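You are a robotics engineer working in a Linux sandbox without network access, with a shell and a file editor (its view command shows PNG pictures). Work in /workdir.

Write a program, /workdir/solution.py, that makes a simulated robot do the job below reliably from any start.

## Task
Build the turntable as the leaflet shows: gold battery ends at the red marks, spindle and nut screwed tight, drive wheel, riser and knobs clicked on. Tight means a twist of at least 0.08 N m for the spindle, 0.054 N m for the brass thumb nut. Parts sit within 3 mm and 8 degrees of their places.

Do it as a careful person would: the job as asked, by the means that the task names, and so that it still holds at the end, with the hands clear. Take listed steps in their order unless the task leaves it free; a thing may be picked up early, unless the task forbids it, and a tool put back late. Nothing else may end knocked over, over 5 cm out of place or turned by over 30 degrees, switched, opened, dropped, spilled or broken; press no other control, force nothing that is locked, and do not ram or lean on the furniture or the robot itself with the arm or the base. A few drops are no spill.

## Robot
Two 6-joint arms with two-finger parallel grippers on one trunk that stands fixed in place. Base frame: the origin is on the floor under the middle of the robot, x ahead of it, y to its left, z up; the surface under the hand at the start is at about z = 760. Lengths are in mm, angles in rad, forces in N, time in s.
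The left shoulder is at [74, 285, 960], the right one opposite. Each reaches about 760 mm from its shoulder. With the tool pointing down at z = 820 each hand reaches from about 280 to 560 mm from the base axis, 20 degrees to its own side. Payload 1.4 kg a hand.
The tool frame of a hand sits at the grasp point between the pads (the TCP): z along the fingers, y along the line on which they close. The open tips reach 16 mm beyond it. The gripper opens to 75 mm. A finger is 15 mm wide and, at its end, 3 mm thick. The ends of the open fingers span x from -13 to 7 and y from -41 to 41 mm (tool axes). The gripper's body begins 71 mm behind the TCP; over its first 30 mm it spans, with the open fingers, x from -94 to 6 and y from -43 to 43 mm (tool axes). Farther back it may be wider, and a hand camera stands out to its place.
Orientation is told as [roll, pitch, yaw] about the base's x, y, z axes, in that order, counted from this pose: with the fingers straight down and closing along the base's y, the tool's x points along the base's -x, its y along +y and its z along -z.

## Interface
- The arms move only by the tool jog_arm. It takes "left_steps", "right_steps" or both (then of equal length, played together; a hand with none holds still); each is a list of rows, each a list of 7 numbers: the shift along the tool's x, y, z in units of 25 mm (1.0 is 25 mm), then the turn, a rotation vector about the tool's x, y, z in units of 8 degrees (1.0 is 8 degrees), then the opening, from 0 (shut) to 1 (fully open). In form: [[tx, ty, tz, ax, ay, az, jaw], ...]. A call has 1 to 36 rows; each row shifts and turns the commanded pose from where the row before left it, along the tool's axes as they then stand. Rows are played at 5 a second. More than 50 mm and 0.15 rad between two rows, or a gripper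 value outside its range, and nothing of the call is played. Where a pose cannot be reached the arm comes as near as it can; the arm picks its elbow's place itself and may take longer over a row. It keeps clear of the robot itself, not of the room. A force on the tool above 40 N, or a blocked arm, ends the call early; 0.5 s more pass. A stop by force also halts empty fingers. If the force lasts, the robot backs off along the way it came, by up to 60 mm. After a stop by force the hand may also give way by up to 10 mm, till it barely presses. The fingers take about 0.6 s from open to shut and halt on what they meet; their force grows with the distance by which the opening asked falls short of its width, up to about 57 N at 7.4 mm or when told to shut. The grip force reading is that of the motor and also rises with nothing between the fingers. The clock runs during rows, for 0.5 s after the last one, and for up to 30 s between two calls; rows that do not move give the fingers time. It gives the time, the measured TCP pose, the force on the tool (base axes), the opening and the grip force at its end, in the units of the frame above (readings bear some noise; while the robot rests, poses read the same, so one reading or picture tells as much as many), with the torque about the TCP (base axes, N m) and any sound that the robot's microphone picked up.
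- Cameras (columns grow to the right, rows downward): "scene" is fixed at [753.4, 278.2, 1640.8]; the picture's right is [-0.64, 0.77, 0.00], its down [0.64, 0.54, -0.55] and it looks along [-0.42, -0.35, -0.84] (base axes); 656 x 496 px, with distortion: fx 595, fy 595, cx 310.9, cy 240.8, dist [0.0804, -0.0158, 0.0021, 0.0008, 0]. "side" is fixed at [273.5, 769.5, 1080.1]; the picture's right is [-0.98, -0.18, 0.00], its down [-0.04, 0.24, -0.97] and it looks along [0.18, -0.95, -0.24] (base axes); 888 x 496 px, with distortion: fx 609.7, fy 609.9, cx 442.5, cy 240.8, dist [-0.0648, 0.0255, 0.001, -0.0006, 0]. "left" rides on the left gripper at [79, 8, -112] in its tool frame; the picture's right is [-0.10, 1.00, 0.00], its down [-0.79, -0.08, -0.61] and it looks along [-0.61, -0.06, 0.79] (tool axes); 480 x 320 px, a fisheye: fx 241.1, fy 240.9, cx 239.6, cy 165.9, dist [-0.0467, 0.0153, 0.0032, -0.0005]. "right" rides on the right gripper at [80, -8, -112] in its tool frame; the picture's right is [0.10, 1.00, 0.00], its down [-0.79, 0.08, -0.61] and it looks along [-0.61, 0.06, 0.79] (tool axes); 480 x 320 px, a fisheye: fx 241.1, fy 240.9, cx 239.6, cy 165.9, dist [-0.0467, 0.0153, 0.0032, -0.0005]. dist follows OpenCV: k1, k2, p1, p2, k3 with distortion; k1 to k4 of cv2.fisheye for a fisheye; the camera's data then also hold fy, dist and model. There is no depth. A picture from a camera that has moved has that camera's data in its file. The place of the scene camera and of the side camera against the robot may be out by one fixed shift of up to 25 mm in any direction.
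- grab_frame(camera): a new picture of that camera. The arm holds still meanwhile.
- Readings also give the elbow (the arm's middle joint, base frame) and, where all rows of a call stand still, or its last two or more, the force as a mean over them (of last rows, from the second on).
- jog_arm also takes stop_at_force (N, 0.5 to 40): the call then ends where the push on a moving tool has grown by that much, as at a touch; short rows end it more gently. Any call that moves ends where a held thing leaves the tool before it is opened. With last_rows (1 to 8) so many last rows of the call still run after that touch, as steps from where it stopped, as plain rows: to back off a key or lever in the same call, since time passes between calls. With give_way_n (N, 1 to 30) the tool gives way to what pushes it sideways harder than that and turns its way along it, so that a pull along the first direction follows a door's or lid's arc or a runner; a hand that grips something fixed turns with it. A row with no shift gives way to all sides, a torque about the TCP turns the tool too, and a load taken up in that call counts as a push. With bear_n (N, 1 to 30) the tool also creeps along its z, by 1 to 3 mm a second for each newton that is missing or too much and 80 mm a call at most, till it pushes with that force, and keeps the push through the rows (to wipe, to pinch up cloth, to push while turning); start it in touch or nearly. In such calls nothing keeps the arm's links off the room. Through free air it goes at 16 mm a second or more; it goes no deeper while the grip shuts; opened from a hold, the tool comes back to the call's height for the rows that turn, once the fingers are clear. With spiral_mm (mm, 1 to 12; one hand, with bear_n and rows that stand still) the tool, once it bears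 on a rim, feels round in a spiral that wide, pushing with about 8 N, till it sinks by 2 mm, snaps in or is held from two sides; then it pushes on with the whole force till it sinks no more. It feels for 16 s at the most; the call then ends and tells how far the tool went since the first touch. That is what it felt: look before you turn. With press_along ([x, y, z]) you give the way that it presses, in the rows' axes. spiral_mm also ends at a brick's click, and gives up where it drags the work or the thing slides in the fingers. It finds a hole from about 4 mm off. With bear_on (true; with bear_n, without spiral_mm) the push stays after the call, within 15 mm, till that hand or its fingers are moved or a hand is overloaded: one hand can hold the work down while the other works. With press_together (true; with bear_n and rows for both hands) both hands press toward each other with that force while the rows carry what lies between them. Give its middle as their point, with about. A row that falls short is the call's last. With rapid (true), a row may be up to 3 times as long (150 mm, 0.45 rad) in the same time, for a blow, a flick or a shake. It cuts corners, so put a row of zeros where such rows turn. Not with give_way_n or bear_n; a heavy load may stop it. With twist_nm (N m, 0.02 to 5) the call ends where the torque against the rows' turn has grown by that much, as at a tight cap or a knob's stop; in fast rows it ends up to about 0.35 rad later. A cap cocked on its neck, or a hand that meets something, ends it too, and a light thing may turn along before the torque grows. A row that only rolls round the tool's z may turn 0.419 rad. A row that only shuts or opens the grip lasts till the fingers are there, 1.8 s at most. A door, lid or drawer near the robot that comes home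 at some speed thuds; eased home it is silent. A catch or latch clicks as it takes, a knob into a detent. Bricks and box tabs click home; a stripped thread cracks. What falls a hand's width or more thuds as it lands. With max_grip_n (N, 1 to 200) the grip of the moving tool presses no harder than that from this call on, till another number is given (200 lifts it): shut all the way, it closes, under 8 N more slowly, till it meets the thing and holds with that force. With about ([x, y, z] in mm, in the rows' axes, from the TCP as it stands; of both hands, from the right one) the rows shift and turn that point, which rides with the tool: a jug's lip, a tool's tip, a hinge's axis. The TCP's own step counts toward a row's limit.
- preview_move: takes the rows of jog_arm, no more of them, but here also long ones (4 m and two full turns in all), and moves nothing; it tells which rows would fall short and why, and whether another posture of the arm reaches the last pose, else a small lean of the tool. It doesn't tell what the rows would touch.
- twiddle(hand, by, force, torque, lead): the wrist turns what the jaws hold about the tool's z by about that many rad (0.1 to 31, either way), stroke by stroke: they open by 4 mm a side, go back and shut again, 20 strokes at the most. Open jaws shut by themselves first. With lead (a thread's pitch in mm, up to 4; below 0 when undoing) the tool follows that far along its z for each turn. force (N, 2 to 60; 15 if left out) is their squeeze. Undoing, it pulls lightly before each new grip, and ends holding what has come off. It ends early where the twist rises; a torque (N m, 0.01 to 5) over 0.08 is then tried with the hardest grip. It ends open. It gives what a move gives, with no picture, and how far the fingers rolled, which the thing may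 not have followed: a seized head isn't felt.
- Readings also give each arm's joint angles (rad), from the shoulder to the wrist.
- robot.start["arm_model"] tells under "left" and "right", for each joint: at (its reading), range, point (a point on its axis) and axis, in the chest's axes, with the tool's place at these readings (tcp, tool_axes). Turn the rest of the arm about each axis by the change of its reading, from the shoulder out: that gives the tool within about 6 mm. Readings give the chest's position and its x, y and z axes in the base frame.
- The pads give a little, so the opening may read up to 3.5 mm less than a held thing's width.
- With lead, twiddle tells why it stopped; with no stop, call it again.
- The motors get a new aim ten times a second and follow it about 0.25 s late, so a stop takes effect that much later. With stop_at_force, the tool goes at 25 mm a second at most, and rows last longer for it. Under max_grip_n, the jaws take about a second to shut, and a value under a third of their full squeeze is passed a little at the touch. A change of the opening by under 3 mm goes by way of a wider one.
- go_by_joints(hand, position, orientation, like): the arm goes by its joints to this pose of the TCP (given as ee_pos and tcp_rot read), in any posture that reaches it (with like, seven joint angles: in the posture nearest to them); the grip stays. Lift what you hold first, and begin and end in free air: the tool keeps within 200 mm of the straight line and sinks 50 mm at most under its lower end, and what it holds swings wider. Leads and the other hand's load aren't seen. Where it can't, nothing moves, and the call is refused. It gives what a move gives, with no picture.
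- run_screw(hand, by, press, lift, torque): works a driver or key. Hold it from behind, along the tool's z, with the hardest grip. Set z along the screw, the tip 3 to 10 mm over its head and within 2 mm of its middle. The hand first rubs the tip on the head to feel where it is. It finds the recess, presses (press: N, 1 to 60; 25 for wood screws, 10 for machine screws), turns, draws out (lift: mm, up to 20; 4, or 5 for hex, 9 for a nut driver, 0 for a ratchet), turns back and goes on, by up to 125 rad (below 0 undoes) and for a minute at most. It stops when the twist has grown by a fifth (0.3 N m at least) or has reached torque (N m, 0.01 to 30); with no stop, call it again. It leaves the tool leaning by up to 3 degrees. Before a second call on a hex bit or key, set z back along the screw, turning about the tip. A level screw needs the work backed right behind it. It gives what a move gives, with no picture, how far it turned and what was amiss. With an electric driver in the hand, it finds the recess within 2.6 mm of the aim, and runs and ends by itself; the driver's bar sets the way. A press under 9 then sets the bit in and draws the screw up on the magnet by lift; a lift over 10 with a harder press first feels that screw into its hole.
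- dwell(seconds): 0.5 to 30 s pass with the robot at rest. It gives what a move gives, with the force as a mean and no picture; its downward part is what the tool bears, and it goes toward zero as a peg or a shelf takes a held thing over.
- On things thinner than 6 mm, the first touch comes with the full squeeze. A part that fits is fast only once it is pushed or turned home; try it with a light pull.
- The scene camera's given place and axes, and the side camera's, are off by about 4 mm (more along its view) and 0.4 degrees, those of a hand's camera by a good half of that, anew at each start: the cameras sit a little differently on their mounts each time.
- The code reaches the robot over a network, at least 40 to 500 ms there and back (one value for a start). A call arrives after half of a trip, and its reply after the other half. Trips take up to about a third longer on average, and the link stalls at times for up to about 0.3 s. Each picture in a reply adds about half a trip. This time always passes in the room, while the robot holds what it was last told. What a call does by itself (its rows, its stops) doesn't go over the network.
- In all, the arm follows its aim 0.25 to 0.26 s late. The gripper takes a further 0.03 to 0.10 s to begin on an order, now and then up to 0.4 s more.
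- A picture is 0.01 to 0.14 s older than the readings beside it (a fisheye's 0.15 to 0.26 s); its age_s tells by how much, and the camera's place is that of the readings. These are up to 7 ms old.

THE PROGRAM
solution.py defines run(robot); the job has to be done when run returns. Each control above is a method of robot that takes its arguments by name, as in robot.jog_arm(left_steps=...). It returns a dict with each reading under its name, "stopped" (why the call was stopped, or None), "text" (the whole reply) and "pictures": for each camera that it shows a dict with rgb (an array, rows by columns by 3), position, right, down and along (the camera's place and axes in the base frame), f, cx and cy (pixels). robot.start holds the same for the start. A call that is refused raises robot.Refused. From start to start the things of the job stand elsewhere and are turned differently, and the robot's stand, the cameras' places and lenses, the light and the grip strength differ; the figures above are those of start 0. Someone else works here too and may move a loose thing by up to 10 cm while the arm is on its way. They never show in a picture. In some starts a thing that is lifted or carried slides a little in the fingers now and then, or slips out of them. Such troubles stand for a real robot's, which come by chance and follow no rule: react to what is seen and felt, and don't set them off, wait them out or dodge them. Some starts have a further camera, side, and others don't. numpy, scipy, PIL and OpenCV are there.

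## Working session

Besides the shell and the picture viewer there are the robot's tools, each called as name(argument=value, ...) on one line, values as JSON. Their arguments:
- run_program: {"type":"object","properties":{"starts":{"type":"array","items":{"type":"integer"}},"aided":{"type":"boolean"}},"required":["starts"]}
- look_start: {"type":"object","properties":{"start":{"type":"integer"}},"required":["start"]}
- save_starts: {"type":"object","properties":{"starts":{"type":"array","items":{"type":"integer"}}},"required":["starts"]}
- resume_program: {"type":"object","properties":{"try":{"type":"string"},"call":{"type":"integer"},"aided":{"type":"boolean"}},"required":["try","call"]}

Start 0 reads:
t: 0.0
left_ee_pos: [273.6, 29.2, 990.4]
left_tcp_rot: [-0.002, -0.014, -0.003]
left_wrist_force: [-1.1, -0.3, -0.5]
left_wrist_torque: [0.0, -0.03, -0.03]
left_finger_gap: 74.9
left_finger_force: 0.1
left_joint angles: [0.815, 0.389, 0.0, 1.314, 1.428, 1.58, 0.812]
left_elbow: [143.1, 212.2, 1204.1]
right_ee_pos: [295.2, -261.8, 1031.0]
right_tcp_rot: [0.011, -0.005, 0.002]
right_wrist_force: [0.7, -0.2, 0.0]
right_wrist_torque: [0.0, 0.01, -0.02]
right_finger_gap: 74.9
right_finger_force: 0.1
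right_joint angles: [0.131, 0.047, 0.0, 1.573, 1.515, 1.562, 0.129]
right_elbow: [92.0, -296.1, 1223.9]
chest position: [-0.1, -0.1, 960.1]
chest axes: [[1.0, -0.0002, 0.0], [0.0002, 1.0, 0.0], [0.0, 0.0, 1.0]]
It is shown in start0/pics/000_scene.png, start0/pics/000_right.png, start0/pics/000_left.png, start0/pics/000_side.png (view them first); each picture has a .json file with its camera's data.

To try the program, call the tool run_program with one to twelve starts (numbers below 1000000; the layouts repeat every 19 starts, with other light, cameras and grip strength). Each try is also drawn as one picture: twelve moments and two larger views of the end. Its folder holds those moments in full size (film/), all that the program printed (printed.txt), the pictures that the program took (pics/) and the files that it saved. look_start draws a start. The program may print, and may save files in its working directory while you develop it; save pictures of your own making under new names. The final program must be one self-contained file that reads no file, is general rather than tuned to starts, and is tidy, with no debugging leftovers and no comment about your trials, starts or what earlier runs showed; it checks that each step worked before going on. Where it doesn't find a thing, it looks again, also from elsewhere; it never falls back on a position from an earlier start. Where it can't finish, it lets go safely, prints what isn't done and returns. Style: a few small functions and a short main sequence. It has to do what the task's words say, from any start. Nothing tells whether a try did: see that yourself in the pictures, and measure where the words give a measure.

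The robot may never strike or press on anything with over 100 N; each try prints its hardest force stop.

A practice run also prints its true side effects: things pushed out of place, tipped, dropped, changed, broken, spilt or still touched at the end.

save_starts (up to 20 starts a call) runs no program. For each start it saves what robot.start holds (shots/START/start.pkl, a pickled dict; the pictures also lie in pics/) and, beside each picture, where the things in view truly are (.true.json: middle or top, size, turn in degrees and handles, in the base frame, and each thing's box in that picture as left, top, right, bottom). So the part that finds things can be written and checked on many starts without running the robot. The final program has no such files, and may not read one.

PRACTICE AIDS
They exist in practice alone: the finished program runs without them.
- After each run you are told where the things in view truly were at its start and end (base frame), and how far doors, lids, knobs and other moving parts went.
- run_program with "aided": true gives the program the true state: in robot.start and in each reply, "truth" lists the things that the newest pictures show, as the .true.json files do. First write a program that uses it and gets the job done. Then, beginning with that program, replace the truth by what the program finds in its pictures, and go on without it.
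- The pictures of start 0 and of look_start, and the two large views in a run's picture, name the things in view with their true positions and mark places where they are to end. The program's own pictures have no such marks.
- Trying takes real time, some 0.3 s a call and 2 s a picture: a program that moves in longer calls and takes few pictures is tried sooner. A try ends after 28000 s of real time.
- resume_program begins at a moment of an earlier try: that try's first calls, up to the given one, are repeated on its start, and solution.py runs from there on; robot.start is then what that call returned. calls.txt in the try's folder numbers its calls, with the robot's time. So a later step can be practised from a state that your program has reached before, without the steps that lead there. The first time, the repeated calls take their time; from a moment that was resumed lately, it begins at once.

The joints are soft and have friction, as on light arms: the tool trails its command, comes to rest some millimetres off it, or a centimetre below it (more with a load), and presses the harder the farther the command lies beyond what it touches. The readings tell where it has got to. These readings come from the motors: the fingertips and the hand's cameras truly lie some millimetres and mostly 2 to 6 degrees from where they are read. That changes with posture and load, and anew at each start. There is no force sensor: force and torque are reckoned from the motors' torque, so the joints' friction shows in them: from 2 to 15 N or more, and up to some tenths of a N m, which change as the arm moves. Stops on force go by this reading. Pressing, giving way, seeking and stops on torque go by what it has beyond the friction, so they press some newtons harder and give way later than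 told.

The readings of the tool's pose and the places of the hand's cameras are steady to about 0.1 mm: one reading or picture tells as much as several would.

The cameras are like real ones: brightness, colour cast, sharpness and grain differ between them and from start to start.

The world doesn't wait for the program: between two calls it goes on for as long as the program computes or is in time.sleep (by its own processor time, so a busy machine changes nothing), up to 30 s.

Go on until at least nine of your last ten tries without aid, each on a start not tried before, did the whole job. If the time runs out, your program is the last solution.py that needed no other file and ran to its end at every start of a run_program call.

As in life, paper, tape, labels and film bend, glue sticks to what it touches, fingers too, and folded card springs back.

```bash
cd /workdir && ls -laR . | head -60 && cat start0/pics/*.json | head -100; nproc; free -g; python3 --version
```

```text
.:
total 16
drwxr-xr-x  4 agent agent 4096 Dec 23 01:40 .
drwxr-xr-x 22 root  root  4096 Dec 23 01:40 ..
drwxr-xr-x  2 agent agent 4096 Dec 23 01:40 pics
drwxr-xr-x  3 agent agent 4096 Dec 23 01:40 start0

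./pics:
total 8
drwxr-xr-x 2 agent agent 4096 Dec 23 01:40 .
drwxr-xr-x 4 agent agent 4096 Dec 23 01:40 ..

./start0:
total 12
drwxr-xr-x 3 agent agent 4096 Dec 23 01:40 .
drwxr-xr-x 4 agent agent 4096 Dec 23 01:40 ..
drwxr-xr-x 2 agent agent 4096 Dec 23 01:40 pics

./start0/pics:
total 1628
drwxr-xr-x 2 agent agent   4096 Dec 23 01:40 .
drwxr-xr-x 3 agent agent   4096 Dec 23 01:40 ..
-rw-r--r-- 1 agent agent    274 Jan  1  1970 000_left.json
-rw-r--r-- 1 agent agent 247478 Jan  1  1970 000_left.png
-rw-r--r-- 1 agent agent    271 Jan  1  1970 000_right.json
-rw-r--r-- 1 agent agent 231186 Jan  1  1970 000_right.png
-rw-r--r-- 1 agent agent    273 Jan  1  1970 000_scene.json
-rw-r--r-- 1 agent agent 508136 Jan  1  1970 000_scene.png
-rw-r--r-- 1 agent agent    275 Jan  1  1970 000_side.json
-rw-r--r-- 1 agent agent 643933 Jan  1  1970 000_side.png
{"position": [192.1, 36.6, 1102.4], "right": [0.1008, 0.9949, -0.0023], "down": [0.7784, -0.0775, 0.6229], "along": [0.6196, -0.0645, -0.7822], "f": 241.1, "cx": 239.6, "cy": 165.9, "fy": 240.9, "dist": [-0.0467, 0.0153, 0.0032, -0.0005], "model": "fisheye", "age_s": 0.163}{"position": [214.9, -271.1, 1142.0], "right": [-0.099, 0.995, 0.0086], "down": [0.7838, 0.0726, 0.6169], "along": [0.6132, 0.0677, -0.787], "f": 241.1, "cx": 239.6, "cy": 165.9, "fy": 240.9, "dist": [-0.0467, 0.0153, 0.0032, -0.0005], "model": "fisheye", "age_s": 0.192}{"position": [753.4, 278.2, 1640.8], "right": [-0.6432, 0.7657, 0.0], "down": [0.6414, 0.5388, -0.5462], "along": [-0.4182, -0.3513, -0.8377], "f": 595.0, "cx": 310.9, "cy": 240.8, "fy": 595.0, "dist": [0.0804, -0.0158, 0.0021, 0.0008, 0], "model": "radial", "age_s": 0.05}{"position": [273.5, 769.5, 1080.1], "right": [-0.9833, -0.1821, 0.0], "down": [-0.0438, 0.2368, -0.9706], "along": [0.1767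, -0.9544, -0.2408], "f": 609.7, "cx": 442.5, "cy": 240.8, "fy": 609.9, "dist": [-0.0648, 0.0255, 0.001, -0.0006, 0], "model": "radial", "age_s": 0.048}2
               total        used        free      shared  buff/cache   available
Mem:               3           0           3           0           0           3
Swap:              0           0           0
Python 3.13.15
```

View /workdir/start0/pics/000_scene.png

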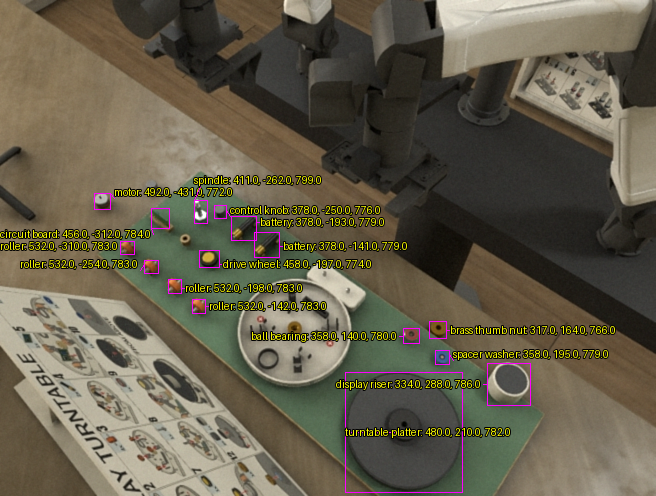

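View /workdir/start0/pics/000_right.png

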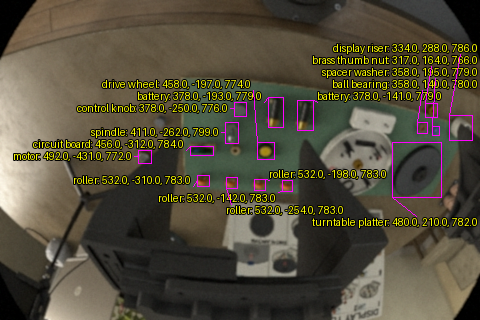

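View /workdir/start0/pics/000_left.png

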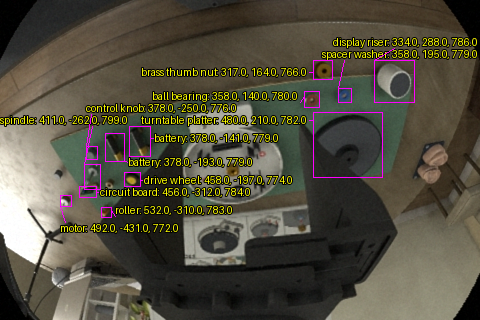

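View /workdir/start0/pics/000_side.png

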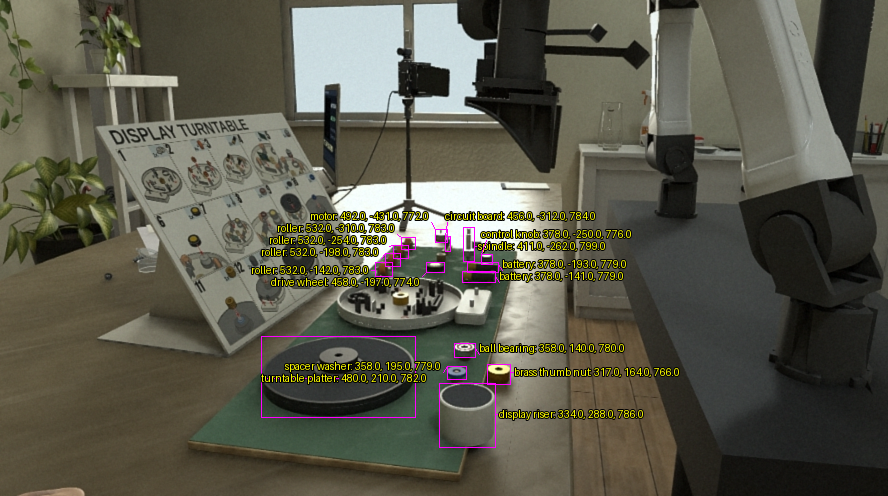

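save_starts(starts=[0,1,2,3,4,5,6,7,8,9,10,11,12,13,14,15,16,17,18,19])

```text
shots/0: start.pkl, pics/000_scene.true.json, pics/000_right.true.json, pics/000_left.true.json, pics/000_side.true.json
shots/1: start.pkl, pics/000_scene.true.json, pics/000_right.true.json, pics/000_left.true.json, pics/000_side.true.json
shots/2: start.pkl, pics/000_scene.true.json, pics/000_right.true.json, pics/000_left.true.json, pics/000_side.true.json
shots/3: start.pkl, pics/000_scene.true.json, pics/000_right.true.json, pics/000_left.true.json, pics/000_side.true.json
shots/4: start.pkl, pics/000_scene.true.json, pics/000_right.true.json, pics/000_left.true.json, pics/000_side.true.json
shots/5: start.pkl, pics/000_scene.true.json, pics/000_right.true.json, pics/000_left.true.json, pics/000_side.true.json
shots/6: start.pkl, pics/000_scene.true.json, pics/000_right.true.json, pics/000_left.true.json, pics/000_side.true.json
shots/7: start.pkl, pics/000_scene.true.json, pics/000_right.true.json, pics/000_left.true.json, pics/000_side.true.json
shots/8: start.pkl, pics/000_scene.true.json, pics/000_right.true.json, pics/000_left.true.json, pics/000_side.true.json
shots/9: start.pkl, pics/000_scene.true.json, pics/000_right.true.json, pics/000_left.true.json, pics/000_side.true.json
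shots/10: start.pkl, pics/000_scene.true.json, pics/000_right.true.json, pics/000_left.true.json, pics/000_side.true.json
shots/11: start.pkl, pics/000_scene.true.json, pics/000_right.true.json, pics/000_left.true.json, pics/000_side.true.json
shots/12: start.pkl, pics/000_scene.true.json, pics/000_right.true.json, pics/000_left.true.json, pics/000_side.true.json
shots/13: start.pkl, pics/000_scene.true.json, pics/000_right.true.json, pics/000_left.true.json, pics/000_side.true.json
shots/14: start.pkl, pics/000_scene.true.json, pics/000_right.true.json, pics/000_left.true.json, pics/000_side.true.json
shots/15: start.pkl, pics/000_scene.true.json, pics/000_right.true.json, pics/000_left.true.json, pics/000_side.true.json
shots/16: start.pkl, pics/000_scene.true.json, pics/000_right.true.json, pics/000_left.true.json, pics/000_side.true.json
shots/17: start.pkl, pics/000_scene.true.json, pics/000_right.true.json, pics/000_left.true.json, pics/000_side.true.json
shots/18: start.pkl, pics/000_scene.true.json, pics/000_right.true.json, pics/000_left.true.json, pics/000_side.true.json
shots/19: start.pkl, pics/000_scene.true.json, pics/000_right.true.json, pics/000_left.true.json, pics/000_side.true.json
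```

```bash
cd /workdir && ls -la shots/0 shots/0/pics shots/1/pics; cat shots/0/pics/000_scene.true.json; echo; python3 -c "
import pickle
d=pickle.load(open('shots/0/start.pkl','rb'))
for k,v in d.items():
    if k=='pictures':
        for c,p in v.items(): print(c,{a:(b.shape if a=='rgb' else b) for a,b in p.items()})
    else: print(k,':',v)
"; pip list 2>/dev/null
```

```text
shots/0:
total 3164
drwxr-xr-x  3 agent agent    4096 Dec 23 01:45 .
drwxr-xr-x 22 agent agent    4096 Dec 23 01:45 ..
drwxr-xr-x  2 agent agent    4096 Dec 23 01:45 pics
-rw-r--r--  1 agent agent 3224540 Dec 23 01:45 start.pkl

shots/0/pics:
total 1616
drwxr-xr-x 2 agent agent   4096 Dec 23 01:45 .
drwxr-xr-x 3 agent agent   4096 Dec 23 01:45 ..
-rw-r--r-- 1 agent agent    274 Jan  1  1970 000_left.json
-rw-r--r-- 1 agent agent 238028 Jan  1  1970 000_left.png
-rw-r--r-- 1 agent agent   2645 Jan  1  1970 000_left.true.json
-rw-r--r-- 1 agent agent    271 Jan  1  1970 000_right.json
-rw-r--r-- 1 agent agent 214063 Jan  1  1970 000_right.png
-rw-r--r-- 1 agent agent   2743 Jan  1  1970 000_right.true.json
-rw-r--r-- 1 agent agent    273 Jan  1  1970 000_scene.json
-rw-r--r-- 1 agent agent 501659 Jan  1  1970 000_scene.png
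-rw-r--r-- 1 agent agent   2743 Jan  1  1970 000_scene.true.json
-rw-r--r-- 1 agent agent    275 Jan  1  1970 000_side.json
-rw-r--r-- 1 agent agent 647235 Jan  1  1970 000_side.png
-rw-r--r-- 1 agent agent   2744 Jan  1  1970 000_side.true.json

shots/1/pics:
total 1508
drwxr-xr-x 2 agent agent   4096 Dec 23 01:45 .
drwxr-xr-x 3 agent agent   4096 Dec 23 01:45 ..
-rw-r--r-- 1 agent agent    274 Jan  1  1970 000_left.json
-rw-r--r-- 1 agent agent 223965 Jan  1  1970 000_left.png
-rw-r--r-- 1 agent agent   2660 Jan  1  1970 000_left.true.json
-rw-r--r-- 1 agent agent    274 Jan  1  1970 000_right.json
-rw-r--r-- 1 agent agent 233298 Jan  1  1970 000_right.png
-rw-r--r-- 1 agent agent   2696 Jan  1  1970 000_right.true.json
-rw-r--r-- 1 agent agent    273 Jan  1  1970 000_scene.json
-rw-r--r-- 1 agent agent 522607 Jan  1  1970 000_scene.png
-rw-r--r-- 1 agent agent   2738 Jan  1  1970 000_scene.true.json
-rw-r--r-- 1 agent agent    273 Jan  1  1970 000_side.json
-rw-r--r-- 1 agent agent 519324 Jan  1  1970 000_side.png
-rw-r--r-- 1 agent agent   2709 Jan  1  1970 000_side.true.json
{"time_s": 0.0, "things": [{"name": "roller", "centre": [532.0, -142.0, 783.0], "size": [22.0, 22.0, 26.0], "yaw": -90.0, "tilt": 90, "foot_top_z": [769.0, 796.0], "box": [192, 299, 205, 313]}, {"name": "roller", "centre": [532.0, -198.0, 783.0], "size": [22.0, 22.0, 26.0], "yaw": -90.0, "tilt": 90, "foot_top_z": [769.0, 796.0], "box": [168, 279, 181, 293]}, {"name": "roller", "centre": [532.0, -254.0, 783.0], "size": [22.0, 22.0, 26.0], "yaw": -90.0, "tilt": 90, "foot_top_z": [769.0, 796.0], "box": [144, 260, 158, 273]}, {"name": "roller", "centre": [532.0, -310.0, 783.0], "size": [22.0, 22.0, 26.0], "yaw": -90.0, "tilt": 90, "foot_top_z": [769.0, 796.0], "box": [120, 241, 134, 254]}, {"name":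 "battery", "centre": [378.0, -141.0, 779.0], "size": [14.0, 14.0, 50.0], "yaw": -90.0, "tilt": 90, "foot_top_z": [771.0, 787.0], "box": [254, 232, 279, 257]}, {"name": "battery", "centre": [378.0, -193.0, 779.0], "size": [14.0, 14.0, 50.0], "yaw": -90.0, "tilt": 90, "foot_top_z": [771.0, 787.0], "box": [231, 216, 256, 240]}, {"name": "circuit board", "centre": [456.0, -312.0, 784.0], "size": [40.0, 5.0, 26.0], "yaw": -90.0, "tilt": 0, "foot_top_z": [771.0, 797.0], "box": [151, 208, 169, 228]}, {"name": "motor", "centre": [492.0, -431.0, 772.0], "size": [24.0, 24.0, 25.0], "yaw": -37.0, "tilt": 0, "foot_top_z": [760.0, 785.0], "box": [94, 193, 110, 209]}, {"name": "ball bearing", "centre": [358.0, 140.0, 780.0], "size": [22.0, 22.0, 7.0], "yaw": -90.0, "tilt": 0, "foot_top_z": [777.0, 784.0], "box": [403, 328, 419, 343]}, {"name": "turntable platter", "centre": [480.0, 210.0, 782.0], "size": [158.0, 158.0, 26.0], "yaw": -90.0, "tilt": 0, "foot_top_z": [769.0, 795.0], "box": [345, 372, 462, 492]}, {"name": "spacer washer", "centre": [358.0, 195.0, 779.0], "size": [20.0, 20.0, 4.0], "yaw": -90.0, "tilt": 0, "foot_top_z": [777.0, 781.0], "box": [435, 350, 449, 364]}, {"name": "drive wheel", "centre": [458.0, -197.0, 774.0], "size": [30.0, 30.0, 10.0], "yaw": -90.0, "tilt": 0, "foot_top_z": [769.0, 779.0], "box": [199, 250, 219, 267]}, {"name": "spindle", "centre": [411.0, -262.0, 799.0], "size": [19.0, 22.0, 60.0], "yaw": -171.0, "tilt": 0, "foot_top_z": [769.0, 829.0], "box": [194, 200, 207, 223]}, {"name": "brass thumb nut", "centre": [317.0, 164.0, 766.0], "size": [24.0, 24.0, 12.0], "yaw": -115.0, "tilt": 0, "foot_top_z": [760.0, 772.0], "box": [429, 321, 446, 338]}, {"name": "display riser", "centre": [334.0, 288.0, 786.0], "size": [49.0, 49.0, 35.0], "yaw": 95.0, "tilt":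 0, "foot_top_z": [769.0, 804.0], "box": [487, 363, 530, 405]}, {"name": "control knob", "centre": [378.0, -250.0, 776.0], "size": [19.0, 19.0, 15.0], "yaw": -90.0, "tilt": 0, "foot_top_z": [769.0, 784.0], "box": [214, 205, 226, 218]}]}
stopped : None
text : t: 0.0
left_ee_pos: [273.6, 29.2, 990.4]
left_tcp_rot: [-0.002, -0.014, -0.003]
left_wrist_force: [-1.1, -0.3, -0.5]
left_wrist_torque: [0.0, -0.03, -0.03]
left_finger_gap: 74.9
left_finger_force: 0.1
left_joint angles: [0.815, 0.389, 0.0, 1.314, 1.428, 1.58, 0.812]
left_elbow: [143.1, 212.2, 1204.1]
right_ee_pos: [295.2, -261.8, 1031.0]
right_tcp_rot: [0.011, -0.005, 0.002]
right_wrist_force: [0.7, -0.2, 0.0]
right_wrist_torque: [0.0, 0.01, -0.02]
right_finger_gap: 74.9
right_finger_force: 0.1
right_joint angles: [0.131, 0.047, 0.0, 1.573, 1.515, 1.562, 0.129]
right_elbow: [92.0, -296.1, 1223.9]
chest position: [-0.1, -0.1, 960.1]
chest axes: [[1.0, -0.0002, 0.0], [0.0002, 1.0, 0.0], [0.0, 0.0, 1.0]]
t : 0.0
left_ee_pos : [273.6, 29.2, 990.4]
left_tcp_rot : [-0.002, -0.014, -0.003]
left_wrist_force : [-1.1, -0.3, -0.5]
left_wrist_torque : [0.0, -0.03, -0.03]
left_finger_gap : 74.9
left_finger_force : 0.1
left_joint angles : [0.815, 0.389, 0.0, 1.314, 1.428, 1.58, 0.812]
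left_elbow : [143.1, 212.2, 1204.1]
right_ee_pos : [295.2, -261.8, 1031.0]
right_tcp_rot : [0.011, -0.005, 0.002]
right_wrist_force : [0.7, -0.2, 0.0]
right_wrist_torque : [0.0, 0.01, -0.02]
right_finger_gap : 74.9
right_finger_force : 0.1
right_joint angles : [0.131, 0.047, 0.0, 1.573, 1.515, 1.562, 0.129]
right_elbow : [92.0, -296.1, 1223.9]
chest position : [-0.1, -0.1, 960.1]
chest axes : [[1.0, -0.0002, 0.0], [0.0002, 1.0, 0.0], [0.0, 0.0, 1.0]]
scene {'position': array([ 753.4,  278.2, 1640.8]), 'right': array([-0.6432,  0.7657,  0.    ]), 'down': array([ 0.6414,  0.5388, -0.5462]), 'along': array([-0.4182, -0.3513, -0.8377]), 'f': 595.0, 'cx': 310.9, 'cy': 240.8, 'fy': 595.0, 'dist': array([ 0.0804, -0.0158,  0.0021,  0.0008,  0.    ]), 'model': 'radial', 'age_s': 0.05, 'rgb': (496, 656, 3)}
right {'position': array([ 214.9, -271.1, 1142. ]), 'right': array([-0.099 ,  0.995 ,  0.0086]), 'down': array([0.7838, 0.0726, 0.6169]), 'along': array([ 0.6132,  0.0677, -0.787 ]), 'f': 241.1, 'cx': 239.6, 'cy': 165.9, 'fy': 240.9, 'dist': array([-0.0467,  0.0153,  0.0032, -0.0005]), 'model': 'fisheye', 'age_s': 0.192, 'rgb': (320, 480, 3)}
left {'position': array([ 192.1,   36.6, 1102.4]), 'right': array([ 0.1008,  0.9949, -0.0023]), 'down': array([ 0.7784, -0.0775,  0.6229]), 'along': array([ 0.6196, -0.0645, -0.7822]), 'f': 241.1, 'cx': 239.6, 'cy': 165.9, 'fy': 240.9, 'dist': array([-0.0467,  0.0153,  0.0032, -0.0005]), 'model': 'fisheye', 'age_s': 0.163, 'rgb': (320, 480, 3)}
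side {'position': array([ 273.5,  769.5, 1080.1]), 'right': array([-0.9833, -0.1821,  0.    ]), 'down': array([-0.0438,  0.2368, -0.9706]), 'along': array([ 0.1767, -0.9544, -0.2408]), 'f': 609.7, 'cx': 442.5, 'cy': 240.8, 'fy': 609.9, 'dist': array([-0.0648,  0.0255,  0.001 , -0.0006,  0.    ]), 'model': 'radial', 'age_s': 0.048, 'rgb': (496, 888, 3)}
arm_model : {'left': {'at': [0.81437, 0.38956, 0.0, 1.31336, 1.42733, 1.579, 0.81123], 'range': [[-2.58309, 3.01942], [-1.53589, 2.05949], [0.0, 0.0], [0.03491, 3.05433], [-1.53589, 1.53589], [0.03491, 3.10669], [-2.05949, 2.05949]], 'point': [[60.0, 300.0, -40.9], [73.7, 285.4, 0.0], [73.7, 285.4, 0.0], [142.5, 212.5, 244.2], [314.6, 30.1, 271.4], [342.3, 0.8, 197.9], [315.7, 29.5, 162.1]], 'axis': [[0.0, 0.0, -1.0], [0.7273, 0.6864, 0.0], [0.0, 0.0, 0.0], [0.7273, 0.6864, 0.0], [0.7273, 0.6864, 0.0], [0.6863, -0.7272, 0.0113], [-0.0137, 0.0026, 0.9999]], 'slides': [False, False, False, False, False, False, False], 'tcp': [273.5, 29.3, 30.5], 'tool_axes': [[-0.9999, 0.0031, -0.0137], [0.0031, 1.0, -0.0026], [0.0137, -0.0026, -0.9999]]}, 'right': {'at': [0.1309, 0.04765, 0.0, 1.57272, 1.51495, 1.56155, 0.12915], 'range': [[-2.58309, 3.01942], [-1.53589, 2.05949], [0.0, 0.0], [0.03491, 3.05433], [-1.53589, 1.53589], [0.03491, 3.10669], [-2.05949, 2.05949]], 'point': [[60.0, -300.0, -40.9], [79.8, -297.4, 0.0], [79.8, -297.4, 0.0], [92.3, -295.7, 263.7], [337.8, -263.4, 311.5], [377.5, -258.2, 237.8], [338.5, -263.0, 202.2]], 'axis': [[0.0, 0.0, 1.0], [-0.1305, 0.9914, 0.0], [0.0, 0.0, 0.0], [-0.1305, 0.9914, 0.0], [-0.1305, 0.9914, 0.0], [-0.9914, -0.1305, -0.0064], [0.0051, 0.01, -0.9999]], 'slides': [False, False, False, False, False, False, False], 'tcp': [295.1, -261.8, 71.0], 'tool_axes': [[-1.0, -0.0017, -0.0051], [-0.0018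, 0.9999, 0.01], [0.0051, 0.01, -0.9999]]}}
```

```bash
cd /workdir && python3 -c "
import numpy, scipy, PIL, cv2
print(numpy.__version__, scipy.__version__, PIL.__version__, cv2.__version__)
from PIL import Image
ims=[Image.open(f'shots/{i}/pics/000_scene.png') for i in range(20)]
print([im.size for im in ims])
import os
os.makedirs('v',exist_ok=True)
for k in range(0,20,6):
    W=Image.new('RGB',(656*3,496*2))
    for j,im in enumerate(ims[k:k+6]): W.paste(im,(656*(j%3),496*(j//3)))
    W.save(f'v/scenes{k}.png')
im=Image.open('shots/0/pics/000_scene.png'); im.resize((656*3,496*3),Image.LANCZOS).save('v/s0.png')
im=Image.open('shots/0/pics/000_side.png').crop((80,100,560,490)); im.resize((480*4,390*4),Image.LANCZOS).save('v/side0.png')
"; python3 -c "import matplotlib" ; python3 -c "import mujoco"; python3 -c "import torch"; which gcc g++
```

```text
2.3.5 1.16.1 12.3.0 4.12.0
[(656, 496), (656, 496), (656, 496), (656, 496), (656, 496), (656, 496), (656, 496), (656, 496), (656, 496), (656, 496), (656, 496), (656, 496), (656, 496), (656, 496), (656, 496), (656, 496), (656, 496), (656, 496), (656, 496), (656, 496)]Traceback (most recent call last):
  File "<string>", line 1, in <module>
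    import matplotlib
ModuleNotFoundError: No module named 'matplotlib'
Traceback (most recent call last):
  File "<string>", line 1, in <module>
    import torch
ModuleNotFoundError: No module named 'torch'
which: no gcc in (/usr/local/sbin:/usr/local/bin:/usr/sbin:/usr/bin:/sbin:/bin)
which: no g++ in (/usr/local/sbin:/usr/local/bin:/usr/sbin:/usr/bin:/sbin:/bin)
```

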